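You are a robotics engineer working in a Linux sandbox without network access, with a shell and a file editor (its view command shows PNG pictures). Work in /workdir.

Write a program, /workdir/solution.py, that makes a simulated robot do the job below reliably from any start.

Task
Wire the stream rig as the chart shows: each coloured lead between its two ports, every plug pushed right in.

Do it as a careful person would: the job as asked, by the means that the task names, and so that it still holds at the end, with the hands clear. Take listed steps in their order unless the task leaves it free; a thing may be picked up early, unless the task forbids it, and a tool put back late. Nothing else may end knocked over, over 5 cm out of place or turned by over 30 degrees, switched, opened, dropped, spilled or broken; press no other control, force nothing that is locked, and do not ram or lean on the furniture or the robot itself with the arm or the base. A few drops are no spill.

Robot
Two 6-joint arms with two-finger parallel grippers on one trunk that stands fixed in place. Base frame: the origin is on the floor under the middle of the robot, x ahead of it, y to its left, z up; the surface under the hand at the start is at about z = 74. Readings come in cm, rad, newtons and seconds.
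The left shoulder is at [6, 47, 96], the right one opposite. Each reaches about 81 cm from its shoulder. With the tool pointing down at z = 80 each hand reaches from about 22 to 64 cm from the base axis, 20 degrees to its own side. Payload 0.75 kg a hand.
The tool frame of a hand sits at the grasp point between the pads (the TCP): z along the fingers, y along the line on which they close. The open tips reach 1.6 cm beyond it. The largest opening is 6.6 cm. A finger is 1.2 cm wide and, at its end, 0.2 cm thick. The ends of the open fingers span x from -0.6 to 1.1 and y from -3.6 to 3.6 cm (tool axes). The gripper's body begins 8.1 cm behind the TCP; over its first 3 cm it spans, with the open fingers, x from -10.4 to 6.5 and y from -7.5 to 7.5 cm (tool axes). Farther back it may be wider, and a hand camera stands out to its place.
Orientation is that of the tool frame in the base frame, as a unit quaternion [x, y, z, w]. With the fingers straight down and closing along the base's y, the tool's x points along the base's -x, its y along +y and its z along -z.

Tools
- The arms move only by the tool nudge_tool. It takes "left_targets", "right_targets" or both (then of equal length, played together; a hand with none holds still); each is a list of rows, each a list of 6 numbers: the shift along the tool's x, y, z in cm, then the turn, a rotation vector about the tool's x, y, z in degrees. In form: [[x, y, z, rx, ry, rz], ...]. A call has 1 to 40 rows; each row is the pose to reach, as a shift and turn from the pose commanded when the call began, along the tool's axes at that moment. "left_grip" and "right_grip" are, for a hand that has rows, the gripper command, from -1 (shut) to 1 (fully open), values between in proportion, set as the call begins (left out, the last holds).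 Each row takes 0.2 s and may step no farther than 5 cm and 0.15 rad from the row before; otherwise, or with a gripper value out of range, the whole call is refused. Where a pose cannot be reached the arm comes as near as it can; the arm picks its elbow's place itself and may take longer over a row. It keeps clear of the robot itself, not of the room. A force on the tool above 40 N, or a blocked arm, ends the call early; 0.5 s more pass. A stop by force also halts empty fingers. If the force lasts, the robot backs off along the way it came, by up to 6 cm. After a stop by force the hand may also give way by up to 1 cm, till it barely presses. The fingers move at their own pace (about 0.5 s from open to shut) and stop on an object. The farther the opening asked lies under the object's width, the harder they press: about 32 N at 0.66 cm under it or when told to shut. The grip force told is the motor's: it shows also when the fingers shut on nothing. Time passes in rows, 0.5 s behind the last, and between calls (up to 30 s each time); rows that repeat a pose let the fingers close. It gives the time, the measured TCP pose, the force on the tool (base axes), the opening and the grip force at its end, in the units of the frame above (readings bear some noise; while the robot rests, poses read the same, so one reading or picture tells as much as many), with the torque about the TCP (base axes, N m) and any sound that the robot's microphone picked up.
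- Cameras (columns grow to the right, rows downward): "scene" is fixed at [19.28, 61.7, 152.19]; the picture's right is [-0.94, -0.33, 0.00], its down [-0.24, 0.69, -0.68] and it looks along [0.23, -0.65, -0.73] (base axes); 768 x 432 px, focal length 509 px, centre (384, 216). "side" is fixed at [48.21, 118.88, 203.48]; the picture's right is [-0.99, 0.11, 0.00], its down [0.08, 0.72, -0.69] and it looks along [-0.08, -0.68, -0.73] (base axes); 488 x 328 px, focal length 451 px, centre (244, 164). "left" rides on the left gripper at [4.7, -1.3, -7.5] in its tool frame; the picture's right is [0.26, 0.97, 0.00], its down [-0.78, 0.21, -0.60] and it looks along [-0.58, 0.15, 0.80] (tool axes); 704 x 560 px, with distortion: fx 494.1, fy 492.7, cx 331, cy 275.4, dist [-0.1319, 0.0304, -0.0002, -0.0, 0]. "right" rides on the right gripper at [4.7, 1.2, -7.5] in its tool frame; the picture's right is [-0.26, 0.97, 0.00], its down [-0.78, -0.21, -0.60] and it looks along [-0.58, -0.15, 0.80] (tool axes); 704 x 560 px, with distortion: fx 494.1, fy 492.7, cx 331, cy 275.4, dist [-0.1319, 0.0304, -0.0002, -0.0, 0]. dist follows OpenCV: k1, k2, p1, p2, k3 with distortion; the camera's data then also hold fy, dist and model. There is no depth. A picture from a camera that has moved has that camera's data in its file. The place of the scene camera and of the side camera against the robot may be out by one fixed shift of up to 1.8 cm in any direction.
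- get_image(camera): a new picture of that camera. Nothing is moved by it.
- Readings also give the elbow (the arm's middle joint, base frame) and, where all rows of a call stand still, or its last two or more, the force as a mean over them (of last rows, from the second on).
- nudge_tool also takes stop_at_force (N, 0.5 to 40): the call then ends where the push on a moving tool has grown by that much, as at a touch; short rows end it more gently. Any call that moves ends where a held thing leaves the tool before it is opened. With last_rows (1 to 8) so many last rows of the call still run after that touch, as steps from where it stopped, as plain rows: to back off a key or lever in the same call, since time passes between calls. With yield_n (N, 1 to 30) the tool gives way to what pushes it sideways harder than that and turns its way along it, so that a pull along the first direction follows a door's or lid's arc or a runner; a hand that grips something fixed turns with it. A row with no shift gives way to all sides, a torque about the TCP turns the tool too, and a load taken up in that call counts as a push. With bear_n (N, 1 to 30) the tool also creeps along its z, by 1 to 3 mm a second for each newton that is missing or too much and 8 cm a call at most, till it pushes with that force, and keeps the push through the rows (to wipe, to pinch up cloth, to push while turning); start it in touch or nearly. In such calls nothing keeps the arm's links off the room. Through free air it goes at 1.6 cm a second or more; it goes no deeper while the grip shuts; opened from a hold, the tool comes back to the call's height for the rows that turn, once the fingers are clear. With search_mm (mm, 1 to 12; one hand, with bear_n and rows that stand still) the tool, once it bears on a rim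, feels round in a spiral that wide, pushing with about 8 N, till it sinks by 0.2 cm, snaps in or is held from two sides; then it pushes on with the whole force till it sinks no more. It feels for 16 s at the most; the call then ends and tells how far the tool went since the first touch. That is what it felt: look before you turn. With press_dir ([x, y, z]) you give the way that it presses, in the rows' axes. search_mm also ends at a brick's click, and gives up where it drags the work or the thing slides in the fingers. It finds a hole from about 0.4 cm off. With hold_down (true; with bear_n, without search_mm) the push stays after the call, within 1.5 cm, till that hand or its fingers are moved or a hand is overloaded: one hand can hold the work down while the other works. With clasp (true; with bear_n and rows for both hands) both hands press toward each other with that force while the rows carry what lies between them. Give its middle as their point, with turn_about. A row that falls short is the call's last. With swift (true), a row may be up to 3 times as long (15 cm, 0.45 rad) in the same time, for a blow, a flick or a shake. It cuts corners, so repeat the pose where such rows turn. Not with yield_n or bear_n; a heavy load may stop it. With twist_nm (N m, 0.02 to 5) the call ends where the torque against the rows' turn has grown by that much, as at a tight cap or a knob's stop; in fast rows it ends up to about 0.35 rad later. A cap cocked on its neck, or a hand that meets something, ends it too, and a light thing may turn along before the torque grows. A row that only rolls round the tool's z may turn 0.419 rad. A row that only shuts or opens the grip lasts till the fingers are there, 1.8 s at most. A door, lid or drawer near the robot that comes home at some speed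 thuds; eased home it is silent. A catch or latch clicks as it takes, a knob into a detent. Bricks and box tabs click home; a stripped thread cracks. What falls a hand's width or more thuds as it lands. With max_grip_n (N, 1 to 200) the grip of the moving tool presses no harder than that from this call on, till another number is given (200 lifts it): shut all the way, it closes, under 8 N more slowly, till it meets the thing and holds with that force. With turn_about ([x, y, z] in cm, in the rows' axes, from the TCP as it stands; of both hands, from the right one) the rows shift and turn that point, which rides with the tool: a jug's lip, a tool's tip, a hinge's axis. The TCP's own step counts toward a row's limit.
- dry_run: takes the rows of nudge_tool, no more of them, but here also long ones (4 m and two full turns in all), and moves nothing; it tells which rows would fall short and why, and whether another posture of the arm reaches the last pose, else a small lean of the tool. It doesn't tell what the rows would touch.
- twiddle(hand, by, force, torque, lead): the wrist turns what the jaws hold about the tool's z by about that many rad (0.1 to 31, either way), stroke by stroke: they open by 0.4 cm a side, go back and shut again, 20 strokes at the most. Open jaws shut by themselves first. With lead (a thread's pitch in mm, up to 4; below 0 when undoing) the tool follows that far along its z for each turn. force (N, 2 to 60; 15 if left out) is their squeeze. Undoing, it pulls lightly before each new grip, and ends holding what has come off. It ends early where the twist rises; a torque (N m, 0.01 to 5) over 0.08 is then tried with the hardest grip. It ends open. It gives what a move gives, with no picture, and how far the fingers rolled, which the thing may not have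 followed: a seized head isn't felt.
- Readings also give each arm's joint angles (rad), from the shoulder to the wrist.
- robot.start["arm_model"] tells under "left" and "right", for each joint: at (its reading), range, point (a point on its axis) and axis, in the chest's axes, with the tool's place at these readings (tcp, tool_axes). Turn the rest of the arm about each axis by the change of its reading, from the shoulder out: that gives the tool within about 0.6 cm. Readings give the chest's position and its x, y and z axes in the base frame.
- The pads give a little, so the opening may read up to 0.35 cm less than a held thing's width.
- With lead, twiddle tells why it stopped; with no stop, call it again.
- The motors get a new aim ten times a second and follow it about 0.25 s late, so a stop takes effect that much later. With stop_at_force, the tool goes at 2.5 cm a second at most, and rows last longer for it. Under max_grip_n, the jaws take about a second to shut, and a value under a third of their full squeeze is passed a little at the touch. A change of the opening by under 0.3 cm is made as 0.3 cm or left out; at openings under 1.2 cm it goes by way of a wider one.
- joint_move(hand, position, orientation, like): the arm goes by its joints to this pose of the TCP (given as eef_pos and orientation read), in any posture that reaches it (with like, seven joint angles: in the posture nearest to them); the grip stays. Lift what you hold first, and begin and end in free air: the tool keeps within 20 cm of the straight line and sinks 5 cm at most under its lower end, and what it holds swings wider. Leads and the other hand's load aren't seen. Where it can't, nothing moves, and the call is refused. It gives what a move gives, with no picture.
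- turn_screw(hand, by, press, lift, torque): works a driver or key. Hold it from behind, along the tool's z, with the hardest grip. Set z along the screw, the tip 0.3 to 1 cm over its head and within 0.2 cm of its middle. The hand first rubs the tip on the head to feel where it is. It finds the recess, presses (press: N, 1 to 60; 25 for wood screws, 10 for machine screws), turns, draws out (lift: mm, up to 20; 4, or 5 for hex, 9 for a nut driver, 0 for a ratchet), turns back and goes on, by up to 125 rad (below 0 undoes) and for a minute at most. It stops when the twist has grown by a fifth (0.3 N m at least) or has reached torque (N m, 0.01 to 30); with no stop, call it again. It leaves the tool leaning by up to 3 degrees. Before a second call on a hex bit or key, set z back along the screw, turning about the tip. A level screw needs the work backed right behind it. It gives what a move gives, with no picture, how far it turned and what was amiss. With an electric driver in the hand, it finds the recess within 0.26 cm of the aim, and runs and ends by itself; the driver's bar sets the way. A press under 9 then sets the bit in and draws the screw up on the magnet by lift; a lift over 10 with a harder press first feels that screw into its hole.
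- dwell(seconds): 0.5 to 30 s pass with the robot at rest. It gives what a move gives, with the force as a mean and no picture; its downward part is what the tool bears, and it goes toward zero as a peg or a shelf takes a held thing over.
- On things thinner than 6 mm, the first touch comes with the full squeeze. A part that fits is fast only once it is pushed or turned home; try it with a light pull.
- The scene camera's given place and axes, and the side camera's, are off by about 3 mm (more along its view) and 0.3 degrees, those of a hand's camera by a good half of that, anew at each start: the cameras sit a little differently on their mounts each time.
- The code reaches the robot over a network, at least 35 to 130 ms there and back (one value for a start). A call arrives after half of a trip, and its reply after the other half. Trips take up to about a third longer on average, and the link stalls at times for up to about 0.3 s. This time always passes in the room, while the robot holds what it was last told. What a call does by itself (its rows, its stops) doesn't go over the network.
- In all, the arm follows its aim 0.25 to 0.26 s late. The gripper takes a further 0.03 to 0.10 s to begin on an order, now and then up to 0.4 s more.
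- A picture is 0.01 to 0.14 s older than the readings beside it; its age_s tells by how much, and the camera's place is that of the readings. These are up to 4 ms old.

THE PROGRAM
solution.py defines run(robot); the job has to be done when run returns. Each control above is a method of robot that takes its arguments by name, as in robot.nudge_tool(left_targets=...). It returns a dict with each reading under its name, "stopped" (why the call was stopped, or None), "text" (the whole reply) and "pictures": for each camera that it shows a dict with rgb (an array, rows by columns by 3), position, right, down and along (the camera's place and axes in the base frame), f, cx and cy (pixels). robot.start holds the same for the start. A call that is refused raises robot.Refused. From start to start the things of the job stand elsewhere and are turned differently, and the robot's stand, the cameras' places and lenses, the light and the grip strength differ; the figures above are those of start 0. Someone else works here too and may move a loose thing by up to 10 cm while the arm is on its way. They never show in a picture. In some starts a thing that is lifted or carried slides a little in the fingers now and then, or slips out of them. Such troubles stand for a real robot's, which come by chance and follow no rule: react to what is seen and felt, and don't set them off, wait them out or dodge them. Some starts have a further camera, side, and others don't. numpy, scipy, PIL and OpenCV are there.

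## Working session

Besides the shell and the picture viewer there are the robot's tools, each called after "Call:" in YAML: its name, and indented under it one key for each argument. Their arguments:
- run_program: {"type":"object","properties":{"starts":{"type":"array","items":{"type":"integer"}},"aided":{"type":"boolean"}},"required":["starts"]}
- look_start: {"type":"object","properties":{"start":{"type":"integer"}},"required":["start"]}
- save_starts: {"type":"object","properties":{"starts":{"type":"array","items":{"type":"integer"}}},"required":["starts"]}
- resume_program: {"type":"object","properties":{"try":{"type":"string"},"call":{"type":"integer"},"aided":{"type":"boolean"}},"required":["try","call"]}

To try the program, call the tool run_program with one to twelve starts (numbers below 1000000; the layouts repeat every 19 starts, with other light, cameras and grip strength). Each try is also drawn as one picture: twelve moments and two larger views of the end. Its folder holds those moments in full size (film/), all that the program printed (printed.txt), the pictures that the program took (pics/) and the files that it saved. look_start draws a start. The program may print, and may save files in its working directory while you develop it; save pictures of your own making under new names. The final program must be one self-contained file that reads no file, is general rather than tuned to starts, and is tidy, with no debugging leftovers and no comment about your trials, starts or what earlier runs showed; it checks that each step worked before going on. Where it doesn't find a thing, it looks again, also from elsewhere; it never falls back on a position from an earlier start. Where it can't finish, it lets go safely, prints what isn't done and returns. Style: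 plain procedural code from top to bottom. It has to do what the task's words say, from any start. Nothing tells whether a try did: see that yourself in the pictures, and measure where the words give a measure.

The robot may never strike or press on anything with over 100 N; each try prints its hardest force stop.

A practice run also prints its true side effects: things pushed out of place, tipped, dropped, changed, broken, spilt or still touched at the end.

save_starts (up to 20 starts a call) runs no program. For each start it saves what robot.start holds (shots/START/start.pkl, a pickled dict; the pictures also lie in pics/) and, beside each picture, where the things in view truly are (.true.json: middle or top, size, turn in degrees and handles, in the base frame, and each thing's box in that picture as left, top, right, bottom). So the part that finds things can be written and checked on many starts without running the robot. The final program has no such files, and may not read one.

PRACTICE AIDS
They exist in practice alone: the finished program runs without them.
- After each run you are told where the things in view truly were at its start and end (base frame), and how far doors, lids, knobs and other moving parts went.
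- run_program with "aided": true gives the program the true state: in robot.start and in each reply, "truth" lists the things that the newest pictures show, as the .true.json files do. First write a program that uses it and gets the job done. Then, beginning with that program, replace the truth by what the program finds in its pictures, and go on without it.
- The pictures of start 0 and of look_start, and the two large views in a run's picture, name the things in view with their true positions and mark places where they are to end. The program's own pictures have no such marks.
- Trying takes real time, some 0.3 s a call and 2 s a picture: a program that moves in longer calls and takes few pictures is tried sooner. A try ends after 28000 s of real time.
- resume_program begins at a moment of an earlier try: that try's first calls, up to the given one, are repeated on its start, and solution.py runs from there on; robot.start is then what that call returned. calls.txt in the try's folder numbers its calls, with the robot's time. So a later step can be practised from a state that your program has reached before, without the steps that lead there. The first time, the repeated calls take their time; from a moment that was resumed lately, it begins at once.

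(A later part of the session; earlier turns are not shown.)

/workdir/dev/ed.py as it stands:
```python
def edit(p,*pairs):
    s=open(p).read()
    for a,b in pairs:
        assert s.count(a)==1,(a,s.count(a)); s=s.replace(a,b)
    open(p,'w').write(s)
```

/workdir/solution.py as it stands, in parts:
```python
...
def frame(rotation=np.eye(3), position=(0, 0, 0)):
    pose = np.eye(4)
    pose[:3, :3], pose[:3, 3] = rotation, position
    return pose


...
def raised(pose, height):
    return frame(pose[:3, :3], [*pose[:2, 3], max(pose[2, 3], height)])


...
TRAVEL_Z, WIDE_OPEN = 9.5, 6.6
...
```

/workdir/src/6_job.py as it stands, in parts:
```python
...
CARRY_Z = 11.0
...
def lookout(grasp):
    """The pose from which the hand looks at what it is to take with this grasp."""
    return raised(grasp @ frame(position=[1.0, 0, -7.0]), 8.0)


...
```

```bash
cd /workdir && sed -n 1,420p src/6_job.py
```

```text
# ---- Getting to know the rig and the chart ----

CHART_SCALE = 0.531


def read_chart(views):
    """The colour of the lead at each port, from the row of plug marks on the chart; None if it can't be made out."""
    z, y = np.meshgrid(np.arange(14, 40, 0.1), np.arange(-40, 40, 0.1), indexing="ij")
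    wall = np.dstack([np.full(z.shape, WALL_X), y, z])
    totals, counts = np.zeros((len(HUES), *z.shape)), np.zeros(z.shape)
    for view in views:
        _, across, up = np.moveaxis(plane_points(view["camera"], 0, WALL_X), 2, 0)
        view = tint(view, (abs(across) < 18) & (up > 12) & (up < 26))
        pixels = project(view["camera"], wall)
        seen = sample(view["free"], pixels) > 0.99
        totals += [sample(view[colour], pixels) * seen for colour in HUES]
        counts += seen
    covers = np.array([cv2.blur(total / np.maximum(counts, 1), (5, 15)) for total in totals])
    ink, unseen = covers.max(0), cv2.blur(np.float32(counts == 0), (5, 15))
    marks = np.int32(np.round([10 * CHART_SCALE * port["y"] for port in PORTS]))
    on_marks = np.mean([np.roll(ink, -k, 1) for k in marks], 0)
    between = np.mean([np.roll(ink + unseen, -k, 1) for k in (marks[1:] + marks[:-1]) // 2], 0)
    score = (on_marks - between)[:, 200:-200]
    row, column = np.unravel_index(score.argmax(), score.shape)
    found = covers[:, row, column + 200 + marks]
    wiring = [list(HUES)[k] for k in found.argmax(0)]
    pairs = [[port["kind"] for port, lead in zip(PORTS, wiring) if lead == colour] for colour in set(wiring)]
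    clear = (found.max(0) - np.sort(found, 0)[-2]).min() > 0.3
    return wiring if clear and all(len(kinds) == 2 and kinds[0] == kinds[1] for kinds in pairs) else None


def view_from(job, hand, x, y, z, tilt):
    """A picture from about this place and tilt (degrees), or from the nearest one that the hand can reach."""
    for aside, more in itertools.product(range(0, 40, 3), (0, 10, -10)):
        pose = frame(attitude(np.radians(tilt + more), -0.25 * SIDE[hand]), [x, y + SIDE[hand] * aside, z])
        if np.isfinite(strain(job, hand, pose, WIDE_OPEN)):
            take_turn(job, hand)
            travel(job, hand, pose, WIDE_OPEN)
            return look(job, hand)
    raise Amiss(f"the {hand} hand can't get to its lookout")


def find_bearings(job):
    """Finds the rig, learns each arm's errors and reads the chart."""
    for hand in HANDS:
        look(job, hand)
    walls = []
    for attempt in range(3):
        for hand in HANDS:
            side = SIDE[hand]
            for x, y, z, tilt in ((-18, 12, 29, 0), (-15, 5, 14, 35), (-18, 30, 29, 0)):
                view_from(job, hand, x - 2 * attempt, side * (y + 3 * attempt), z, tilt)
            walls.append(view_from(job, hand, -15 + 2 * attempt, side * (8 + 3 * attempt), 36 - 3 * attempt, 52))
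        wiring = read_chart(walls) or read_chart(walls[-2:])
        if wiring and all(sum(sighting[0] == hand for sighting in job.sightings) >= 3 for hand in HANDS):
            job.wiring = wiring
            return
    raise Amiss("the rig or its chart can't be made out")


def ports_of(job, colour):
    return [port for port, lead in enumerate(job.wiring) if lead == colour]


def seated(job, port):
    """The plug that is, or is to be, in this port."""
    pose = seat(port, job.gaps.get(port, 0))
    return {"colour": job.wiring[port], "kind": PORTS[port]["kind"], "pose": pose, "port": port}


# ---- Choosing a grip ----

CARRY_Z = 11.0


def hold(kind, tilt, lift=0.2):
    """The hand's pose in the plug's frame: the pads on the body's sides, their lowest corner lift above its bottom."""
    sine, cosine, size = np.sin(tilt), np.cos(tilt), PLUGS[kind]
    z = lift - size["tall"] / 2 + 1.6 * cosine + max(0.76 * sine, -0.26 * sine)
    depth = (z - 0.25 * sine - 0.1) / cosine
    back = size["long"] / 2 + np.clip(0.55 - 2 * tilt, 0.2, 0.55)
    return frame(attitude(tilt), [0.25 * cosine - depth * sine - back, 0, z])


def upright(plug):
    """The plug's pose without its roll, and no lower than the table."""
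    yaw, pitch, _ = Rotation.from_matrix(plug["pose"][:3, :3]).as_euler("ZYX")
    position = plug["pose"][:3, 3] + [0, 0, max(0, PLUGS[plug["kind"]]["tall"] / 2 - middle(plug)[2])]
    return frame(Rotation.from_euler("ZY", [yaw, pitch]).as_matrix(), position)


def lookout(grasp):
    """The pose from which the hand looks at what it is to take with this grasp."""
    return raised(grasp @ frame(position=[1.0, 0, -7.0]), 8.0)


def beneath(job, points):
    """Whether any of these points would meet a plug that is in its port if it went straight up or down."""
    x, y, _ = points[points[:, 2] < PORT_Z + 1].T
    sizes = [(PLUGS[PORTS[port]["kind"]], PORTS[port]["y"]) for port in job.gaps]
    return any(((x > -size["long"] - BOOT - 0.2) & (abs(y - at) < size["wide"] / 2 + 0.15)).any() for size, at in sizes)


def choose_grip(job, plug, target, hands=HANDS):
    """The least cost, hand (None if there is none) and tilt for taking the plug and bringing it to the target pose."""
    kind, best = plug["kind"], (np.inf, None, None)
    wide, low = PLUGS[kind]["wide"], middle(plug)[2] < PORT_Z - 1
    for hand, tilt in itertools.product(hands, np.radians([15, 10, 20, 25, 30, 35, 40, 45, 0, -10])):
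        grasp, end = upright(plug) @ hold(kind, tilt), target @ hold(kind, tilt)
        barred = cramped(job, grasp) or low and beneath(job, apply(grasp, hand_points(wide + 1.2)))
        cost = np.inf if barred else 3 * abs(tilt - np.radians(17))
        for pose, opening in ((end, wide), (grasp, wide + 1.4), (lookout(grasp), WIDE_OPEN),
                              (raised(grasp, CARRY_Z), wide), (raised(frame(position=[-3, 0, 0]) @ end, CARRY_Z), wide)):
            cost += strain(job, hand, pose, opening) if cost < best[0] else 0
        if cost < best[0]:
            best = (cost, hand, tilt)
    return best


# ---- Looking at the ports and the table ----

# A plug that stands out of its port by less than HOME is in; at the very end one gets another push unless it is SNUG.
HOME, SNUG = 0.15, 0.1


def gap_at(job, view, port, outs):
    """How far the plug stands out of its port, fitted from each of these guesses; None if no plug is seen there."""
    reaches = (14, 8, 5, 4) if np.linalg.norm(view["camera"][:3, 3] - seat(port)[:3, 3]) < 30 else (5, 4)
    spread = np.diag([0.6, 0.06, 0.04, 0.02, 0.02, 0.02]) ** 2
    fits = [fit_plug(view, job.wiring[port], PORTS[port]["kind"], seat(port, out), spread, reaches) for out in outs]
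    fit = max(fits, key=lambda fit: fit["match"])
    return -fit["pose"][0, 3] if fit["match"] > 0.55 and fit["seen"] > 0.4 else None


def inspect(job, port):
    """Looks closely at a port and notes how far its plug stands out, or that none is in it; also its neighbours."""
    plug = seated(job, port)
    _, hand, tilt = choose_grip(job, plug, plug["pose"])
    if hand is None:
        raise Amiss(f"{PORTS[port]['name']} is out of reach")
    take_turn(job, hand)
    job.checked.discard(port)
    for aside in (0, 3):
        pose = frame(position=[0, aside * SIDE[hand], aside]) @ lookout(seat(port) @ hold(plug["kind"], tilt))
        travel(job, hand, pose, WIDE_OPEN)
        view = tint(look(job, hand))
        for other in [port] + [other for other in job.gaps if 0 < abs(PORTS[other]["y"] - PORTS[port]["y"]) < 5]:
            gap = gap_at(job, view, other, np.arange(0, PLUGS[PORTS[other]["kind"]]["tip"], 0.5))
            if gap is not None and (other == port or gap < HOME):
                job.gaps[other] = gap
                job.checked.add(other)
        if port in job.checked:
            return view
    job.gaps.pop(port, None)
    return view


def without_seated(job, view):
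    covered = np.any([silhouette(view, seated(job, port), 1.2) for port in job.gaps], 0)
    return view | {"clear": view["clear"] & ~covered}


def gone(view, plug):
    """Whether the place where this plug lay is in plain sight and shows too little of its colour."""
    spots = np.mgrid[0.4 - PLUGS[plug["kind"]]["long"]:-0.3:0.3, -0.5:0.6:0.25, :1].reshape(3, -1).T
    pixels = project(view["camera"], apply(plug["pose"], spots))
    return sample(view["clear"], pixels).min() > 0.99 and sample(view[plug["colour"]], pixels).mean() < 0.25


def note_plugs(job, views):
    """Brings the loose plugs up to date (hidden ones stay, with little worth); gives the colours that lack one."""
    views, lacking = [without_seated(job, view) for view in views], []
    for colour in sorted(set(job.wiring)):
        ports = [port for port in ports_of(job, colour) if port not in job.gaps]
        fits = [fit for view in views for fit in find_plugs(view, colour, PORTS[ports[0]]["kind"])] if ports else []
        for fit in fits:
            fit["worth"] -= 0.25 * sum(np.linalg.norm(middle(fit) - spot) < 2 for spot in job.blanks[colour])
            fit["worth"] -= max(0, overhang(middle(fit)) - 0.5)
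        known = [plug | {"worth": min(plug["worth"], 0.62)} for plug in job.loose.get(colour, [])
                 if not any(gone(view, plug) for view in views)]
        job.loose[colour] = best_plugs(fits + known, len(ports))
        lacking += [colour] * (len(job.loose[colour]) < len(ports))
    return lacking


def search(job, colour):
    """Looks for this lead's plugs in its ports, then over the table from nearer by, and from other places each time."""
    job.searches += 1
    for port in set(ports_of(job, colour)) - set(job.gaps):
        if colour not in note_plugs(job, [inspect(job, port)]):
            return
    homes = [PORTS[port]["y"] for port in ports_of(job, colour)]
    near = np.mean([middle(plug)[1] for plug in job.loose[colour]] or homes)
    x, aside, z, tilt = ((-22, 4, 24, 0), (-15, 0, 22, 10), (-20, -5, 16, 25))[job.searches % 3]
    for y in sorted(np.array([32, 11, -11, -32]) + aside, key=lambda y: abs(y - near)):
        view = view_from(job, "left" if y + rig_pose(job)[1, 3] > 0 else "right", x, y, z, tilt)
        if colour not in note_plugs(job, [tint(view)]):
            return


def survey(job):
    """Looks down with both hands: are the seated plugs still in, and how do the leads lie that can be found?"""
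    for hand in HANDS:
        park(job, hand)
    views = [tint(look(job, hand)) for hand in HANDS]
    for port in set(job.gaps) - job.checked:
        gap = gap_at(job, views[PORTS[port]["y"] < 0], port, [job.gaps[port]])
        if gap is None or gap > 0.45:
            inspect(job, port)
    lacking = note_plugs(job, views)
    if lacking:
        search(job, lacking[job.searches // 3 % len(lacking)])
    covers, seen = map_table(views)
    plugs = []
    for colour, found in job.loose.items():
        home = {port: rooted(views, seated(job, port)) for port in ports_of(job, colour) if port in job.gaps}
        loose = [rooted(views, plug) for plug in found]
        if len(home) + len(loose) == 1:
            loose.append(lost_mate(covers, seen, *home.values(), *loose))
        if home or loose:
            loose.sort(key=lambda plug: middle(plug)[1])
            plugs += [home.get(port) or loose.pop() | {"port": port} for port in ports_of(job, colour)]
    return describe_table(covers, seen, plugs)


# ---- Taking a plug and laying it down ----

# By so much the opening reads less than the width of a gripped plug.
PAD_GIVE = 0.13


def forget(job, colour, spot):
    job.loose[colour] = [plug for plug in job.loose[colour] if np.linalg.norm(middle(plug) - spot) > 1]


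def find_again(job, plug, hand, tilt):
    """Goes over the plug; gives it as it is seen from there, and the view."""
    take_turn(job, hand)
    colour, kind, spot = plug["colour"], plug["kind"], middle(plug)
    travel(job, hand, lookout(upright(plug) @ hold(kind, tilt)), WIDE_OPEN)
    view = without_seated(job, tint(look(job, hand)))
    fits = find_plugs(view, colour, kind) + [fit_lying(view, colour, kind, *spot[:2], heading(plug["pose"]))]
    for fit in fits:
        unmoved = np.linalg.norm(middle(fit) - spot) < 0.6 and np.linalg.norm(tail(fit) - tail(plug)) < 0.8
        fit["worth"] += 0.15 * (unmoved and fit["worth"] < 0.5)
    found = best_plugs([fit for fit in fits if np.linalg.norm(middle(fit) - spot) < 2.5], 1)
    forget(job, colour, spot)
    job.loose[colour] += found
    if not found:
        job.blanks[colour].append(spot)
        raise Amiss(f"the {colour} plug is not where it was seen")
    return plug | found[0], view


def finger_room(view, plug):
    """How far the left and the right finger may stand off the plug's sides without landing on something else."""
    reaches = np.arange(0.3, 1.7, 0.1)
    zone = finger_zone(plug, reaches)
    taken = sample(obstacles(view, plug, HUES), project(view["camera"], zone)).reshape(zone.shape[:3]).max(2) > 0.5
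    return np.clip(np.where(taken.any(1), reaches[taken.argmax(1)], 2) / 2 - 0.1, 0.45, 0.7)


def overlay(view, plug):
    """Where shut fingers get in beside leads that lie on the plug (None if none do), and how far to draw it back."""
    size, bore = PLUGS[plug["kind"]], HOLES[plug["kind"]][0] / 2
    ahead, across = np.meshgrid(np.arange(-4, 6, 0.1), np.arange(-4, 4.01, 0.1), indexing="ij")
    points = np.dstack([ahead - size["long"] / 2, across, np.full(ahead.shape, size["tall"] / 2 + 0.2)])
    others = obstacles(view, plug, set(HUES) - {plug["colour"]})
    taken = sample(others, project(view["camera"], apply(upright(plug), points))) > 0.5
    taken &= (ahead < size["long"] / 2 - 0.5) | (abs(across) > bore + 0.2)
    end, over, entry = size["long"] / 2 + size["tip"], taken & (abs(across) < size["wide"] / 2 + 0.3), None
    if (over & (abs(ahead) < 0.9)).sum() > 10:
        distance = np.hypot(1.3 * ahead, across) + 9 * cv2.dilate(np.uint8(taken), np.ones((17, 11), np.uint8))
        entry = np.array([ahead.flat[distance.argmin()], across.flat[distance.argmin()], 0])
    over &= (ahead > -0.9) & (ahead < end)
    crossed = min((over & (across > 0.1)).sum(), (over & (across < -0.1)).sum()) > 3
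    return entry, end + 0.7 - max(0, ahead[over].min()) if crossed else 0


def let_go(job, hand, wider=1.2):
    grip(job, hand, max(job.reading[f"{hand}_width"], 0.6) + wider)
    job.held = None
    go(job, hand, shifted(tool_pose(job, hand), np.r_[-0.5, 0, 3, 0, 0, 0]), 1.5)


def take_hold(job, hand, plug, tilt, room, entry=None, lift=0.2):
    """Grips the plug by the sides of its body; True if the grip's width shows it to stand on edge.

    With an entry, the fingers come down there shut and part what lies on the plug. A finger that lands on a neighbour
    eases off and sweeps that aside.
    """
    colour, size = plug["colour"], PLUGS[plug["kind"]]
    grasp = upright(plug) @ frame(position=[0, (room[0] - room[1]) / 2, 0]) @ hold(plug["kind"], tilt, lift)
    if entry is None:
        settle(job, hand, raised(grasp, grasp[2, 3] + 2.0), 0.2, 4, 3.0, size["wide"] + sum(room))
    else:
        above = raised(grasp, grasp[2, 3] + size["tall"] + 0.15 - lift)
        beside = frame(position=upright(plug)[:3, :3] @ entry) @ above
        go(job, hand, raised(beside, beside[2, 3] + 3.5), opening=0)
        for pose in (beside, above):
            settle(job, hand, pose, 0.15, 2, 1.2)
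        grip(job, hand, size["wide"] + sum(room))
    left = settle(job, hand, grasp, 0.2, 1, 1.2)
    if 0.2 < left < 0.8:
        left = settle(job, hand, grasp, 0.2, 1, 1.2)
    if left > 0.6:
        go(job, hand, tool_pose(job, hand))
        let_go(job, hand, 2.6)
        raise Amiss(f"a finger landed on something beside the {colour} plug")
    width = grip(job, hand, 0) + PAD_GIVE
    on_edge = abs(width - size["tall"]) < abs(width - size["wide"])
    if abs(width - size["tall" if on_edge else "wide"]) > 0.22:
        let_go(job, hand)
        raise Amiss(f"the {colour} plug was not gripped properly")
    held = inverse(tool_pose(job, hand)) @ upright(plug)
    squared = frame(attitude(np.arctan2(held[2, 0], -held[0, 0])).T, held[:3, 3] * [1, 0, 1])
    job.held = plug | {"hand": hand, "pose": squared}
    return on_edge


def carrying(job, pose):
    """The hand's pose at which the held plug has this pose."""
    return pose @ inverse(job.held["pose"])


def put_down(job, place=None):
    """Lays the held plug on the table, at the given pose or else under the hand and clear of the rig."""
    plug, hand = job.held, job.held["hand"]
    if job.reading[f"{hand}_width"] > 0.5:
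        now = tool_pose(job, hand) @ plug["pose"]
        place = lying(plug["kind"], min(now[0, 3] - 1.5, -9), now[1, 3], heading(now)) if place is None else place
        goal = carrying(job, place)
        swing(job, hand, raised(goal, tool_pose(job, hand)[2, 3]))
        settle(job, hand, raised(goal, goal[2, 3] + 0.15), 0.3, 2, 1.5)
        job.loose[plug["colour"]].append(plug | {"pose": place, "worth": 0.62})
    let_go(job, hand)


def spread_out(job):
    """Lays the held plug well to the side of its mate, so that their lead, which stood on edge, falls open."""
    colour, port, hand = job.held["colour"], job.held["port"], job.held["hand"]
    mates = job.loose[colour] + [seated(job, other) for other in ports_of(job, colour) if other in job.gaps]
    here = tool_pose(job, hand)[1, 3]
    there = middle(mates[0])[1] if mates else here
    first = np.copysign(1, here - there) * (-1) ** job.spreads[port]
    job.spreads[port] += 1
    for side, yaw, span in itertools.product((first, -first), (0.8, 0.4, 0), (20, 16)):
        place = lying(job.held["kind"], -14, there + side * span, side * yaw)
        goal = carrying(job, place)
        cost = strain(job, hand, goal, 3) + strain(job, hand, raised(goal, CARRY_Z), 3)
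        if np.isfinite(cost) and overhang(place[:3, 3]) < -4 and not cramped(job, goal):
            return put_down(job, place)
    raise Amiss(f"the {colour} lead stands on edge")


def other_leads(table, colour):
    return np.max([cover for other, cover in table.covers.items() if other != colour], 0)


def resting_place(job, table, plug, spot):
    """A pose for the plug near this spot (x, y, yaw) on the table, in reach and free of other leads; else None."""
    kind, mates = plug["kind"], [PORTS[port]["y"] for port in ports_of(job, plug["colour"]) if port in job.gaps]
    steps = np.array(list(itertools.product((0, -1.5, 1.5, -3, 3.5, -5), (0, -1, 1, -2, 2, -4.5, 4.5, -7, 7),
                                            (0, -0.7 * spot[2]))))
    steps = steps[spot[0] + steps[:, 0] < -PLUGS[kind]["tip"] - 3.5]
    crowding = cv2.blur(np.float32(other_leads(table, plug["colour"])), (17, 17))
    costs = 3 * crowding[cell_of(spot + steps)] + abs(steps) @ [0.08, 0.12, 0.8]
    for tried in job.laid[plug["port"]]:
        costs += np.maximum(0, 1.5 - np.linalg.norm((spot + steps)[:, :2] - tried, axis=1) / 2)
    best = (np.inf, None)
    for k in np.argsort(costs):
        if costs[k] < best[0]:
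            x, y, yaw = spot + steps[k]
            place = lying(kind, x, y, yaw)
            later = lying(kind, x, y, np.copysign(sprung(x, abs(y - mates[0])), y - mates[0]) if mates else yaw)
            onward = choose_grip(job, plug | {"pose": later}, seat(plug["port"]))[0]
            cost = costs[k] + 0.3 * choose_grip(job, plug, place)[0] + 0.1 * min(onward, 20)
            if cost < best[0]:
                best = (cost, place)
    return best[1]


# ---- Pushing a plug home ----

def see_held(job):
    """Looks at the plug in the fingers; gives its true pose, and the trim from true poses to the arm's reckoning."""
    hand, colour, kind, held = (job.held[key] for key in ("hand", "colour", "kind", "pose"))
    if job.reading[f"{hand}_width"] < PLUGS[kind]["wide"] - 0.5:
        raise Amiss(f"the {colour} plug slipped out")
    view = tint(look(job, hand))
    tool = view["camera"] @ inverse(mount(job, hand))
    axes = np.kron(np.eye(2), (tool @ held)[:3, :3])
    spread, reaches = axes @ np.diag([0.5, 0.2, 0.3, 0.015, 0.06, 0.012]) ** 2 @ axes.T, (20, 10, 5, 4)
    fits = [fit_plug(view, colour, kind, tool @ held, spread, reaches)]
    if fits[0]["match"] < 0.8:
        slips = [frame(turn([0, pitch, 0]), [x, 0, -1.5 * pitch]) for x in (-0.7, 0, 0.7) for pitch in (-0.25, 0, 0.25)]
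        fits += [fit_plug(view, colour, kind, tool @ held @ slip, spread, reaches) for slip in slips]
    best = max(fits, key=lambda fit: fit["match"])
    if best["match"] < 0.55:
        raise Amiss(f"the {colour} plug can't be made out in the fingers")
    job.held["pose"] = inverse(tool) @ best["pose"]
    return best["pose"], tool_pose(job, hand) @ inverse(tool)


def tip_depth(job, trim):
    """How far the held plug's tip is beyond the boxes' fronts."""
    pose = inverse(trim) @ tool_pose(job, job.held["hand"]) @ job.held["pose"]
    return apply(pose, [PLUGS[job.held["kind"]]["tip"], 0, 0])[0]


def before_port(job, distance):
    """The hand's pose with the plug's tip this far from its port, on a slant along which no joint has to turn back."""
    slant = 0.12 * max(0, distance - 0.6)
    pose = seat(job.held["port"], PLUGS[job.held["kind"]]["tip"] + distance)
    return carrying(job, shifted(pose, np.r_[0, -SIDE[job.held["hand"]] * slant, slant, 0, 0, 0]))


def line_up(job, aim):
    """Creeps up to the port and sets the tip into its mouth, offset by aim; gives the trim and the joints' lag."""
    hand = job.held["hand"]
```

```bash
cd /workdir && sed -n 420,800p src/6_job.py; cat src/debug_tail.py
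```

```text
    hand = job.held["hand"]
    go(job, hand, before_port(job, 3.2), 1.5)
    senses = np.sign(angles_for(job, hand, before_port(job, 0)) - angles_for(job, hand, before_port(job, 2)))
    lag = creep(job, hand, before_port(job, 1.9), senses * PLAY, senses, 1.0)
    lag = creep(job, hand, before_port(job, 1.3), lag, senses, 0.6)
    trim = frame(position=aim) @ see_held(job)[1]
    end = carrying(job, seat(job.held["port"]))
    if clearance(end, PLUGS[job.held["kind"]]["wide"] - 0.3) < 0.05 or posture(job, hand, end)[0] is None:
        raise Amiss(f"the {job.held['colour']} plug sits badly in the fingers")
    for distance, gain in ((0.8, 0.5), (0.35, 0.5), (-0.3, 0)):
        lag = creep(job, hand, trim @ before_port(job, distance), lag, senses, gain)
    return trim, lag


def shove(job, trim, lag):
    """Pushes the held plug straight in, harder as long as it stands still; True if it was heard to snap home."""
    hand, tip = job.held["hand"], PLUGS[job.held["kind"]]["tip"]
    force, depth = 3, tip_depth(job, trim)
    for _ in range(14):
        if "snap" in job.reading["text"] or job.reading["stopped"] or force > (12 if depth < 0.3 else 29):
            break
        goal = trim @ before_port(job, -min(tip, max(depth, 0) + 0.6))
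        press(job, hand, goal, job.held["pose"][:3, 3], force, lag)
        before, depth = depth, tip_depth(job, trim)
        force = force + 5 if depth - before < 0.2 else max(3, force - 2)
    return "snap" in job.reading["text"]


def plug_in(job, entered):
    """Pushes the held plug home, lining it up anew as often as it sticks, and lets go; True if it was heard to snap."""
    hand, port, size = job.held["hand"], job.held["port"], PLUGS[job.held["kind"]]
    aim, jams = np.zeros(3), 0
    for _ in range(8):
        trim, lag = (see_held(job)[1], job.lag[hand]) if entered else line_up(job, aim)
        snapped = shove(job, trim, lag)
        pose = seat(port) if snapped else see_held(job)[0]
        go(job, hand, tool_pose(job, hand), 0.7)
        if pose[0, 3] > -HOME:
            job.gaps[port] = 0
            let_go(job, hand)
            return snapped
        miss = apply(pose, [size["tip"], 0, 0]) - seat(port)[:3, 3]
        jams += miss[0] > 0.45
        entered = miss[0] > 0.45 and not entered
        if not entered:
            aim = np.clip(aim - 0.5 * miss * [0, 1, 1], -0.25, 0.25)
            go(job, hand, shifted(tool_pose(job, hand), np.r_[-miss[0] - 1.2, 0, 0, 0, 0, 0]), 1.0)
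            if jams > 3 or jams > 1 and miss[0] > size["tip"] - 0.6:
                break
    raise Amiss(f"the {job.held['colour']} plug did not go into {PORTS[port]['name']}")


def move_plug(job, plug, place=None, height=CARRY_Z):
    """Takes a loose plug at this height to the given pose on the table, or else into its port."""
    colour, port, size = plug["colour"], plug["port"], PLUGS[plug["kind"]]
    target, lift = seat(port) if place is None else place, 0.6 if job.misses[port] % 3 else 0.2
    plug, view = find_again(job, plug, *choose_grip(job, plug, target)[1:])
    job.misses[port] += 1
    _, hand, tilt = choose_grip(job, plug, target, [view["hand"]])
    if hand is None:
        raise Amiss(f"the {colour} plug is out of reach")
    entry, back = overlay(view, plug)
    footprint = np.mgrid[-size["long"]:size["tip"] + 0.4:0.3, -0.8:0.9:0.8, :1].reshape(3, -1).T
    while back < 6 and beneath(job, apply(upright(plug), footprint - [back, 0, 0])):
        back += 0.5
    job.checked.clear()
    on_edge = take_hold(job, hand, plug, tilt, finger_room(view, plug) if entry is None else (0.7, 0.7), entry, lift)
    job.offers[port] += place is None
    job.misses[port] = 2 if place is None and job.offers[port] % 2 == 0 else 0
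    forget(job, colour, middle(plug))
    if back:
        go(job, hand, frame(position=upright(plug)[:3, :3] @ [-back, 0, 0.1]) @ tool_pose(job, hand), 1.5)
    go(job, hand, raised(tool_pose(job, hand), height), 2.0)
    if on_edge:
        spread_out(job)
    elif place is not None:
        job.laid[port].append(middle(plug | {"pose": place})[:2])
        put_down(job, place)
    else:
        swing(job, hand, raised(before_port(job, 4), height))
        if not plug_in(job, False):
            job.silent.add(port)
        job.misses[port] = job.offers[port] = 0
        inspect(job, port)


def ajar(job):
    """The ports whose plugs need another push: they stand out, did not snap, or at the very end are not quite snug."""
    last = len(job.gaps) == len(PORTS)
    return [port for port, gap in job.gaps.items()
            if port in job.silent or gap > (SNUG if last and port not in job.pushed else HOME)]


def push_again(job, port):
    """Takes hold of a plug that is in its port and pushes it home."""
    inspect(job, port)
    if port not in ajar(job):
        return
    job.silent.discard(port)
    if len(job.gaps) == len(PORTS):
        job.pushed.add(port)
    plug = seated(job, port)
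    _, hand, tilt = choose_grip(job, plug, seat(port))
    if hand is None:
        raise Amiss(f"{PORTS[port]['name']} is out of reach")
    take_turn(job, hand)
    travel(job, hand, lookout(plug["pose"] @ hold(plug["kind"], tilt)))
    take_hold(job, hand, plug, tilt, (0.55, 0.55))
    del job.gaps[port]
    job.checked.clear()
    plug_in(job, True)
    inspect(job, port)


# ---- Moving a lead by its cable ----

PINCH = 2.4


def choose_pinch(job, table, colour, line, stations, route_from):
    """The cheapest hand (None if there is none) and route for pinching a cable at one of these (point, cost) pairs."""
    others, patch = other_leads(table, colour), np.mgrid[-2.4:-0.7:0.2, -1.6:1.7:0.2, :1].reshape(3, -1).T
    options, best = [], (np.inf, None, None)
    for k, extra in stations:
        zone = apply(lying("JACK", *line[k], course(line, k)), patch)
        extra += (12 * others[cell_of(zone)].mean() + 3 * (1 - table.covers[colour][cell_of(line[k])])
                  + 20 * max(0, overhang(line[k]) + 0.5))
        options += [(extra + max(1.5 * tilt, -2.5 * tilt), k, tilt, yaw)
                    for tilt in np.radians([0, 15, 30, 42, -15, -25]) for yaw in (0, np.pi)]
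    for extra, k, tilt, yaw in sorted(options):
        route = route_from(line, k, lying("JACK", *line[k], course(line, k) + yaw) @ hold("JACK", tilt, 0))
        if cramped(job, route[0]) or any(beneath(job, apply(pose, hand_points(PINCH))) for pose in route):
            continue
        for hand in HANDS:
            cost = extra
            for pose in job.slips[hand]:
                cost += 2 * max(0, 1 - np.linalg.norm(step_between(pose, route[0]) / [3, 3, 3, 0.4, 0.4, 0.4]))
            for pose in route:
                cost += strain(job, hand, pose, PINCH) / 2 if cost < best[0] else 0
            if cost < best[0]:
                best = (cost, hand, route)
    return best[1:]


def take_cable(job, colour, hand, route):
    """Sets the fingertips on the table round a cable, pinches it and takes it along the route; back, if that fails."""
    grasp, height = route[0], route[0][2, 3]
    take_turn(job, hand)
    job.checked.clear()
    job.slips[hand].append(grasp)
    travel(job, hand, raised(grasp, height + 3), PINCH)
    settle(job, hand, raised(grasp, height + 0.6), 0.35, 2, 1.2)
    go(job, hand, raised(grasp, height + 0.1), 1.2)
    nudge(job, hand, [[0.0] * 6] * 8, bear_n=2, press_dir=(-grasp[2, :3]).tolist())
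    if tool_pose(job, hand)[2, 3] > height + 0.8 or not 0.15 < grip(job, hand, 0) < 0.65:
        let_go(job, hand)
        raise Amiss(f"the {colour} cable was not pinched properly")
    job.loose[colour], passed = [], [raised(grasp, height + 1)]
    try:
        for pose in route[1:]:
            swing(job, hand, pose, 2.0)
            passed.append(pose)
        job.slips[hand].pop()
    except Amiss:
        for pose in passed[::-1] if job.reading[f"{hand}_width"] > 0.15 else []:
            swing(job, hand, pose, 2.0)
        raise
    finally:
        let_go(job, hand)


def carry_route(y, line, k, grasp):
    """From a grasp at this point: up over the plugs, across to y, and down backward so that they face the rig."""
    half = np.clip(len(line) // 2, k - 15, k + 15)
    ahead, hang = line[[half - 60, half + 60]].mean(0) - line[half], CELL * max(k, len(line) - k) - 1.7
    across, held = course(line, half, 20), frame(position=[*-line[k], 0]) @ grasp
    axis = wrapped(across + np.copysign(np.pi / 2, ahead @ [-np.sin(across), np.cos(across)]))
    y -= np.clip(0.5 * ahead @ [-np.sin(axis), np.cos(axis)], -3, 3)
    up = [frame(turn([0, lean, 0]), [*np.clip(line[k] + share * ahead, [APEX_X, -39], [-13, 39]), z])
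          for share, z, lean in ((0.2, 7, 0), (0.7, 15, -0.2), (1.2, hang + 5, -0.4))]
    down = [frame(turn([0, lean, 0]) @ turn([0, 0, -axis]), [APEX_X + way, y, z])
            for way, z, lean in ((13, hang + 5, -0.4), (min(hang - 1, 20), hang + 1, -0.4),
                                 (min(hang - 7, 14), hang - 3.5, -0.2), (5, 9, 0), (0, 1, 0))]
    return [grasp] + [pose @ held for pose in up + down]


def tug_route(shift, lift, line, k, grasp):
    """From a grasp at this point: up by lift, along x by shift while turning the plug toward the rig, and down."""
    held, spin = frame(position=[*-line[k], 0]) @ grasp, turn([0, 0, np.clip(-wrapped(course(line, k) + np.pi), -1, 1)])
    x = max(line[k, 0] + shift, APEX_X) if shift < 0 else min(line[k, 0] + shift, -10)
    y = np.clip(line[k, 1], lift - 42, 42 - lift)
    return [grasp, raised(grasp, grasp[2, 3] + lift), frame(spin, [x, y, lift]) @ held, frame(spin, [x, y, 1]) @ held]


def tug(job, table, plug):
    """Draws a plug that can't be taken as it lies into the open, or back onto the table, by its cable."""
    colour = plug["colour"]
    shift, lift = (12, 12) if overhang(middle(plug)) > -2 else (-6, 1) if middle(plug)[0] > -14 else (4, 1)
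    line = table.lines[colour][::1 if plug["port"] == ports_of(job, colour)[0] else -1]
    stations = [(k, k / 20) for k in range(40, len(line) - 50, 5)]
    hand, route = choose_pinch(job, table, colour, line, stations, partial(tug_route, shift, lift))
    if hand is None:
        raise Amiss(f"the {colour} lead is out of reach")
    take_cable(job, colour, hand, route)


# ---- The steps of the job ----

STEPS = 100


def handle(job, table, plug, spot=None):
    """Takes a loose plug to its port, or to about this spot (x, y, yaw).

    After one miss the plug is first laid in a better place, after two it is tugged by its cable, and so on in turn.
    """
    port = plug["port"]
    awkward, y, home = job.misses[port] % 3, middle(plug)[1], PORTS[port]["y"]
    if spot is None and (awkward or choose_grip(job, plug, seat(port))[1] is None):
        nearer = np.median([y + np.clip(home - y, -3, 3), home, -rig_pose(job)[1, 3]])
        spot = np.array([LAID_X, nearer, 0.5 * heading(plug["pose"])])
    place = None if spot is None else resting_place(job, table, plug, spot)
    if "lost" in plug or spot is not None and place is None or awkward == 2:
        job.misses[port] += 1
        tug(job, table, plug)
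    else:
        move_plug(job, plug, place)


def carry(job, table, colour, y):
    """Lifts a whole lead by its middle and lays it down at y, or as far toward there as one hand can take it.

    A lead whose middle can't be pinched is first drawn farther onto the table by a plug.
    """
    line, half = table.lines[colour], len(table.lines[colour]) // 2
    job.carries[colour] += 1
    job.misses[colour] += 1
    plugs = [plug for plug in table.plugs if plug["colour"] == colour and "lost" not in plug]
    reach = 15 if len(plugs) == 2 else half - 48
    stations = [(k, abs(k - half) / 4) for k in range(half - reach, half + reach + 1, 3) if overhang(line[k]) < 0.3]
    for share in (1, 0.8, 0.6, 0.4) if job.misses[colour] % 3 else ():
        goal = np.clip(line[half, 1] + share * (y - line[half, 1]), PLACES[0], PLACES[-1])
        hand, route = choose_pinch(job, table, colour, line, stations, partial(carry_route, goal))
        if hand:
            take_cable(job, colour, hand, route)
            for key in colour, *ports_of(job, colour):
                job.misses[key] = 0
            return
    plug = min(plugs, key=lambda plug: middle(plug)[0] + 5 * job.misses[plug["port"]])
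    x = min(middle(plug)[0] + 4 + 1.5 * max(0, nearest_pinch(job) - line[half, 0]), -6)
    handle(job, table, plug, np.array([x, np.clip(middle(plug)[1], -28, 28), 0.5 * heading(plug["pose"])]))


def rescue(job, table):
    """Brings back a plug that hangs over the table's edge; False if there is none."""
    for number, plug in enumerate(table.plugs):
        colour, mate = plug["colour"], table.plugs[number ^ 1]
        if "lost" in plug and overhang(middle(plug)) > 0 and job.rescues[colour] < 9:
            job.rescues[colour] += 1
            if mate["port"] in job.gaps or job.rescues[colour] % 4 == 0:
                tug(job, table, plug)
            else:
                carry(job, table, colour, np.clip(middle(mate)[1], -27, 27))
            return True
    return False


def unhook(job, table):
    """Undoes a crossing between leads that are wound round each other; False if there is none that can be undone."""
    for _, number, spot in unhookings(job, table)[:40] if sum(job.unhooked.values()) < 12 else ():
        plug = table.plugs[number]
        place = lying(plug["kind"], *spot)
        if choose_grip(job, plug, place)[1]:
            job.unhooked[plug["port"]] += 1
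            move_plug(job, plug, place, 8.0 if job.gaps else 5.5)
            return True
    return False


def next_step(job):
    """Does whatever comes next; True once every plug has been seen to be home."""
    unchecked = sorted(set(job.gaps) - job.checked)
    if job.wiring is None:
        find_bearings(job)
    elif ajar(job):
        push_again(job, ajar(job)[0])
    elif len(job.gaps) < len(PORTS):
        table = survey(job)
        moves = [] if rescue(job, table) or unhook(job, table) else plan(job, table)
        for plug, y in moves[:1]:
            if y is None:
                handle(job, table, plug)
            else:
                carry(job, table, plug["colour"], y)
    elif unchecked:
        beside = unchecked[0] + 1
        inspect(job, beside if beside in unchecked else unchecked[0])
    else:
        return True
    return False


def recover(job):
    """Lays down what is held, or else just lets go of it."""
    if job.held:
        hand = job.held["hand"]
        try:
            put_down(job)
        except Amiss:
            job.held = None
            grip(job, hand, 3.2)


def withdraw(job):
    """Takes both hands up and clear of the work."""
    for hand in HANDS:
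        try:
            park(job, hand)
        except Amiss as trouble:
            print(f"The {hand} hand could not be parked: {trouble}.")


def new_job(robot):
    """Everything that is known and remembered during the job."""
    return SimpleNamespace(
        robot=robot, reading=robot.start, arms={hand: load_arm(robot.start, hand) for hand in HANDS},
        lag={hand: np.zeros(6) for hand in HANDS},  # how far each joint's command lies beyond its reading
        errors=np.zeros(len(PRIOR)), doubt=np.diag(PRIOR ** 2), sightings=[],
        wiring=None,  # the colour of the lead for each port
        loose={},  # by colour, the plugs that lie on the table
        held=None,  # the plug in the fingers, with its pose in the tool's frame
        gaps={},  # by port, how far the plug in it stands out
        checked=set(),  # the ports that were seen closely since anything was last touched
        silent=set(), pushed=set(),  # the ports whose plugs did not snap, and those that had their last push
        # What has been attempted and where, so that the next attempt differs.
        misses=Counter(), offers=Counter(), carries=Counter(), unhooked=Counter(), rescues=Counter(), spreads=Counter(),
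        searches=0, blanks=defaultdict(list), slips=defaultdict(list), laid=defaultdict(list))


def run(robot):
    job, done, last_trouble = new_job(robot), False, None
    for _ in range(STEPS):
        try:
            done = next_step(job)
        except Exception as trouble:
            last_trouble = trouble
            recover(job)
        if done:
            break
    withdraw(job)
    if done:
        print("Every plug was seen to be home in its port.")
    else:
        undone = ", ".join(port["name"] for k, port in enumerate(PORTS) if job.gaps.get(k, 1) > HOME)
        print(f"Not done: {undone or 'the last check'} (last trouble: {last_trouble}).")

# ---------------- development wrapper ----------------
import resource, pickle, time, sys, traceback
np.set_printoptions(precision=2, suppress=True, linewidth=200)
_LOG, _TR, _JOB, _V, _TABLES = [], open("trace.txt", "w"), [], [], []
def _t(*a): print(*a, file=_TR, flush=True)
def _ypr(p): return np.degrees(Rotation.from_matrix(p[:3, :3]).as_euler("ZYX"))
def _wrap(name, after=None, before=None):
    f = globals()[name]
    def g(*a, **k):
        if before: before(*a, **k)
        r = f(*a, **k)
        if after: after(r, *a, **k)
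        return r
    globals()[name] = g
def _caller():
    n = [f.name for f in traceback.extract_stack() if f.name not in ("g", "_caller", "<lambda>", "drive", "next_step", "<listcomp>") and not f.name.startswith("_a")]
    return "/".join(n[n.index("_run") + 2:][-3:]) if "_run" in n else ""
def _a_study(v, job, hand, pic):
    if not _JOB: _JOB.append(job)
    ok, jpg = cv2.imencode(".jpg", pic["rgb"], [cv2.IMWRITE_JPEG_QUALITY, 98, cv2.IMWRITE_JPEG_SAMPLING_FACTOR, cv2.IMWRITE_JPEG_SAMPLING_FACTOR_444])
    _LOG.append(dict(tag=_caller(), hand=hand, pic={k: x for k, x in pic.items() if k != "rgb"}, png=jpg, camera=v["camera"], tool=v["camera"] @ inverse(mount(job, hand)),
                     width=job.reading[hand + "_width"], gaps=dict(job.gaps), held=job.held and dict(job.held), fits=[], errors=job.errors.copy(), clock=job.reading["clock"]))
    v["id"] = len(_LOG) - 1
    _t(f"   pic {v['id']} {hand[0]} {_LOG[-1]['tag']} marks {_M[0]} {len(job.sightings) > _M[1]}", _M[2]); _M[1] = len(job.sightings)
_M = [0, 0, 0]
def _a_locate(r, view, guess, *a): _M[0], _M[2] = (r[2] < 1).sum(), step_between(guess, r[0])[:3]
_wrap("locate", _a_locate)
def _a_nudge(stop, job, hand, rows, opening=None, **k):
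    r = job.reading; T = tool_pose(job, hand); e = Rotation.from_matrix(T[:3, :3] @ DOWN.T).as_euler("ZXY", degrees=True)
    extra = " ".join(l for l in r["text"].split("\n") if not l.startswith(("left", "right", "chest", "clock", "stop")))
    if job.held and job.held["hand"] == hand:
        P = T @ job.held["pose"]; extra += f" | tip {apply(P, [PLUGS[job.held['kind']]['tip'], 0, 0]) - seat(job.held['port'])[:3, 3]} {_ypr(P).round(1)}"
    _t(f"      {r['clock']:.1f} {hand[0]} {_caller()}", T[:3, 3], (e * [1, 1, -1]).round(0), "F", np.round(r[hand + "_contact_force"]), "w", r[hand + "_width"], (stop or "")[:80], extra)
def _nm(p): return ("K" if p["colour"] == "black" else p["colour"][0].upper()) + ("lr"[p["port"] != _JOB[0].wiring.index(p["colour"])] if "port" in p else "")
def _pl(p): return f"{_nm(p)}({middle(p)[0]:.1f},{middle(p)[1]:.1f},{heading(p['pose']) * 57.3:.0f}{'E' * int(abs(p['pose'][2, 2]) < .5)};{p.get('worth', 0):.2f})"
def _a_note(r, job, views):
    for v in views: _LOG[v["id"]]["fits"] += [(p["kind"], p["pose"], 1) for ps in job.loose.values() for p in ps]
    _t("   loose", " ".join(_pl(p) for ps in job.loose.values() for p in ps), "lacking", r)
_FITS = []
def _a_fit(fit, v, *a, **k): _FITS.append((v["id"], fit)); del _FITS[:-12]
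def _best(n):
    k, fit = max([f for f in _FITS[-n:] if f[0] == _FITS[-1][0]], key=lambda f: f[1]["match"]); _LOG[k]["fits"].append((fit["kind"], fit["pose"], fit["match"]))
    return f"at {fit['pose'][:3, 3]} ypr {_ypr(fit['pose']).round(1)} match {fit['match']:.2f} seen {fit['seen']:.2f}"
def _a_gap(r, job, v, port, outs):
    s = _best(len(outs))
    if len(outs) > 1 or r is None or r > 0.3: _t("   gap", "near" if len(outs) > 1 else "far", job.wiring[port], port, r and round(r, 2), s)
def _a_survey(T, job):
    cs = [_nm(p)[0] for p in T.plugs[::2]]; live = [any(p["port"] not in job.gaps for p in T.plugs[k:k + 2]) for k in range(0, len(T.plugs), 2)]
    _TABLES.append(dict(plugs=T.plugs, lines=T.lines, under=T.under, passes=T.passes, crowded=T.crowded, pics=[k for k, e in enumerate(_LOG) if e["tag"].startswith("survey/look")][-2:], gaps=dict(job.gaps), clock=job.reading["clock"], errors=job.errors.copy(), arms=job.arms))
    _t(f"   plan #{len(_TABLES) - 1} | un", *[f"{cs[a]}<{cs[b]}" for a, b in zip(*np.nonzero(T.under)) if live[a] or live[b]], *["lost" + _nm(p) for p in T.plugs if "lost" in p])
def _a_plan(r, job, T): _t(f"   moves {getattr(job, 'plan_cost', 0):.1f}", " ".join(_nm(p) + ("" if y is None else ">%d" % y) for p, y in r))
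_wrap("survey", _a_survey)
def _a_again(r, job, plug, hand, tilt):
    _LOG[r[1]["id"]]["fits"].append((r[0]["kind"], r[0]["pose"], 1)); _t("   again", _pl(r[0]), "z", r[0]["pose"][2, 3].round(2), _ypr(r[0]["pose"]).round(0))
_wrap("study", _a_study); _wrap("nudge", _a_nudge); _wrap("note_plugs", _a_note); _wrap("fit_plug", _a_fit); _wrap("gap_at", _a_gap); _wrap("plan", _a_plan); _wrap("find_again", _a_again)
_wrap("see_held", lambda r, job: _t("   held", _best(12), "shift", (inverse(_V[0]) @ job.held["pose"])[:3, 3], _ypr(inverse(_V[0]) @ job.held["pose"]).round(1)), lambda job: _V.__setitem__(slice(None), [job.held["pose"]]))
_wrap("handle", before=lambda job, table, plug, place=None: _t(f"== {job.reading['clock']:.0f}s", _pl(plug)))
_wrap("move_plug", before=lambda job, plug, place=None, height=None: height and _t(f"== {job.reading['clock']:.0f}s UNHOOK", _pl(plug)))
_wrap("carry", before=lambda job, table, colour, y: _t(f"== {job.reading['clock']:.0f}s carry {colour} %.0f,%.0f>%.0f" % (*table.lines[colour][len(table.lines[colour]) // 2], y)))
_wrap("tug", before=lambda job, table, plug: _t("   drag"))
_wrap("take_cable", before=lambda job, colour, hand, route: _t("   pinch", hand, route[0][:3, 3], route[-1][:3, 3]))
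_wrap("push_again", before=lambda job, port: _t(f"== {job.reading['clock']:.0f}s push_again", port, job.gaps[port]))
_wrap("take_hold", before=lambda job, hand, plug, tilt, room, entry=None, lift=0.2: _t("   take", hand, round(np.degrees(tilt)), np.array(room), lift))
_wrap("overlay", lambda r, view, plug: (r[0] is not None or r[1]) and _t("   overlay", view["id"], r[0] is not None and "%.1f,%.1f" % tuple(r[0][:2]), "%.1f" % r[1]))
_wrap("take_hold", lambda r, job, *a: r and _t("!! AMISS EDGE", job.reading[job.held["hand"] + "_width"]))
_wrap("put_down", before=lambda job, place=None: _t("   put", None if place is None else "%.1f,%.1f,%d" % (*middle(job.held | {"pose": place})[:2], heading(place) * 57.3)))
_wrap("shove", lambda r, job, trim, lag: _t("   shove", job.held["port"], job.held["kind"], r))
_wrap("recover", before=lambda job: sys.exc_info()[0] is not Amiss and (_t("!! AMISS BUG", traceback.format_exc()), print(traceback.format_exc()[-400:])))
_init = Amiss.__init__
def _amiss(self, *a): _t("!! AMISS", *a); _init(self, *a)
Amiss.__init__ = _amiss
_main = run
def _run(robot):
    t = time.time()
    try: _main(robot)
    finally:
        pickle.dump(_LOG, open("log.pkl", "wb")); pickle.dump(_TABLES, open("tables.pkl", "wb"))
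        print(f"real {time.time() - t:.0f}s cpu {time.process_time():.0f}s pics {len(_LOG)} rss {resource.getrusage(resource.RUSAGE_SELF).ru_maxrss // 1024}")
        if _JOB: _t("rig", rig_pose(_JOB[0])[:3, 3], _JOB[0].errors[3], "gaps", {k: round(g, 2) for k, g in sorted(_JOB[0].gaps.items())})
run = _run
```

```bash
cd /workdir && PYTHONPATH=dev python3 - <<'E'
from ed import edit
edit('src/6_job.py',("""        for pose, opening in ((end, wide), (grasp, wide + 1.4), (lookout(grasp), WIDE_OPEN),
                              (raised(grasp, CARRY_Z), wide), (raised(frame(position=[-3, 0, 0]) @ end, CARRY_Z), wide)):
""","""        short = frame(position=[-3, 0, 0]) @ end
        for pose, opening in ((end, wide), (grasp, wide + 1.4), (lookout(grasp), WIDE_OPEN),
                              (raised(grasp, CARRY_Z), wide), (raised(short, CARRY_Z), wide)):
"""))
E
./build.sh final; awk 'length>120{print FILENAME": "FNR": "length}' solution.py; python3 -m pyflakes solution.py 2>&1 | head; cat dev/rl.py | head -60; cat dev/t_pl2.py; cat dev/sq.py
```

```text
python3.13: No module named pyflakes
import sys,pickle,glob; sys.path.insert(0,'/workdir/dev')
from sol import *
from mont import mont
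np.set_printoptions(precision=2,suppress=True,linewidth=200)
def rundir(tag): return sorted(glob.glob('/workdir/runs/*'+tag))[-1]
def load(tag): return pickle.load(open(rundir(tag)+'/log.pkl','rb'))
def view_of(e):
    pic=dict(e['pic'],rgb=cv2.imdecode(e['png'],1)); v=develop(pic,e['hand'],e['width']); v['camera']=e['camera']; return v
def bgr(v): return np.uint8(255*np.clip(v['rgb'][...,::-1]/255,0,1)**.7).copy()
def draw(v,kind,pose,im,col=(0,255,255)):
    pts,n=outline(PARTS[kind],inverse(pose)@v['camera'])
    for p in project(v['camera'],apply(pose,pts)): cv2.circle(im,tuple(np.int32(np.clip(p,-999,1999)*16)),14,col,-1,cv2.LINE_AA,4)
    return im
def ypr(p): return np.degrees(Rotation.from_matrix(p[:3,:3]).as_euler('ZYX'))
if __name__=='__main__':
    L=load(sys.argv[1]); cols=int(sys.argv[2]); sc=float(sys.argv[3]); crop=sys.argv[4]; ims=[]
    for k in sys.argv[5:]:
        e=L[int(k)]; v=view_of(e); im=bgr(v)
        for kind,pose,m in e['fits']: draw(v,kind,pose,im)
        if crop!='-':
            a,b,c,d=map(int,crop.split(',')); im=im[b:d,a:c].copy()
        cv2.putText(im,k+' '+e['tag'].replace('/look/study','').split('/')[-1],(3,int(16/sc)),0,.5/sc,(0,255,255),max(1,int(1/sc+.4))); ims.append(im)
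    mont(ims,cols,'/workdir/view/a.png',sc)
import sys,glob,pickle,time,re; sys.path.insert(0,'.')
from sol import *
WIR='blue black black red blue yellow yellow red purple purple green orange green orange'.split()
nm=lambda p:('K' if p['colour']=='black' else p['colour'][0].upper())+'lr'[p['port']!=WIR.index(p['colour'])]
def jobfor(t): return SimpleNamespace(arms=t['arms'],errors=t['errors'],gaps=t['gaps'],misses=Counter(),carries=Counter(),offers=Counter(),unhooked=Counter())
def show(tag,t):
    T=SimpleNamespace(**t); job=jobfor(t); t0=time.time(); mv=plan(job,T); cs=[nm(p)[0] for p in T.plugs[::2]]
    print(tag,'%.0fs %.1f'%(time.time()-t0,job.plan_cost),' '.join(f"{nm(p)[0]}{(middle(p)[1]+middle(q)[1])/2:.0f}" for p,q in sorted(zip(T.plugs[::2],T.plugs[1::2]),key=lambda p:-middle(p[0])[1])),*[f"{cs[a]}<{cs[b]}" for a,b in zip(*np.nonzero(T.under))],'|',' '.join(nm(p) if y is None else nm(p)[0]+'>%d'%y for p,y in mv),flush=True)
if __name__=='__main__':
    if len(sys.argv)>1:
        for a in sys.argv[1:]:
            tag,ks=a.split(':'); T=pickle.load(open(sorted(glob.glob('/workdir/runs/*'+tag))[-1]+'/tables.pkl','rb'))
            for k in ks.split(','): show(tag+':'+k,T[int(k)])
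    else:
        best={}
        for d in sorted(glob.glob('/workdir/runs/0[2-9]*_start*')):
            try: T=pickle.load(open(d+'/tables.pkl','rb'))
            except: continue
            if T and 'arms' in T[0] and not T[0]['gaps'] and len(T[0]['plugs'])==14: best[int(d.split('start')[1])%19]=T[0]
        for s in sorted(best): show('L%d'%s,best[s])
import sys,re,glob,subprocess,os
# short summary: only steps with trouble
for d in sorted(glob.glob(f'/workdir/runs/{sys.argv[1]}_start*'),key=lambda d:int(d.split('start')[1])):
    tag=os.path.basename(d); L=subprocess.run(['python3','sm.py',tag],capture_output=True,text=True,env=os.environ|{'N':'200'}).stdout.split('\n')[1:-1]
    bad=[l for l in L if re.search(r'\[|<[a-z]|DRAG|UNHOOK|lost|lack|put|gap|far|push_again| - - ',l)]
    print('##',tag,'layout',int(tag.split('start')[1])%19,'steps',len(L),'carries',sum('>' in l.split()[2] for l in L if len(l.split())>2),open(d+'/printed.txt').read().strip().split('\n')[-2][:60])
    for l in bad[:int(os.environ.get('M',12))]: print('  ',l[:140])
```

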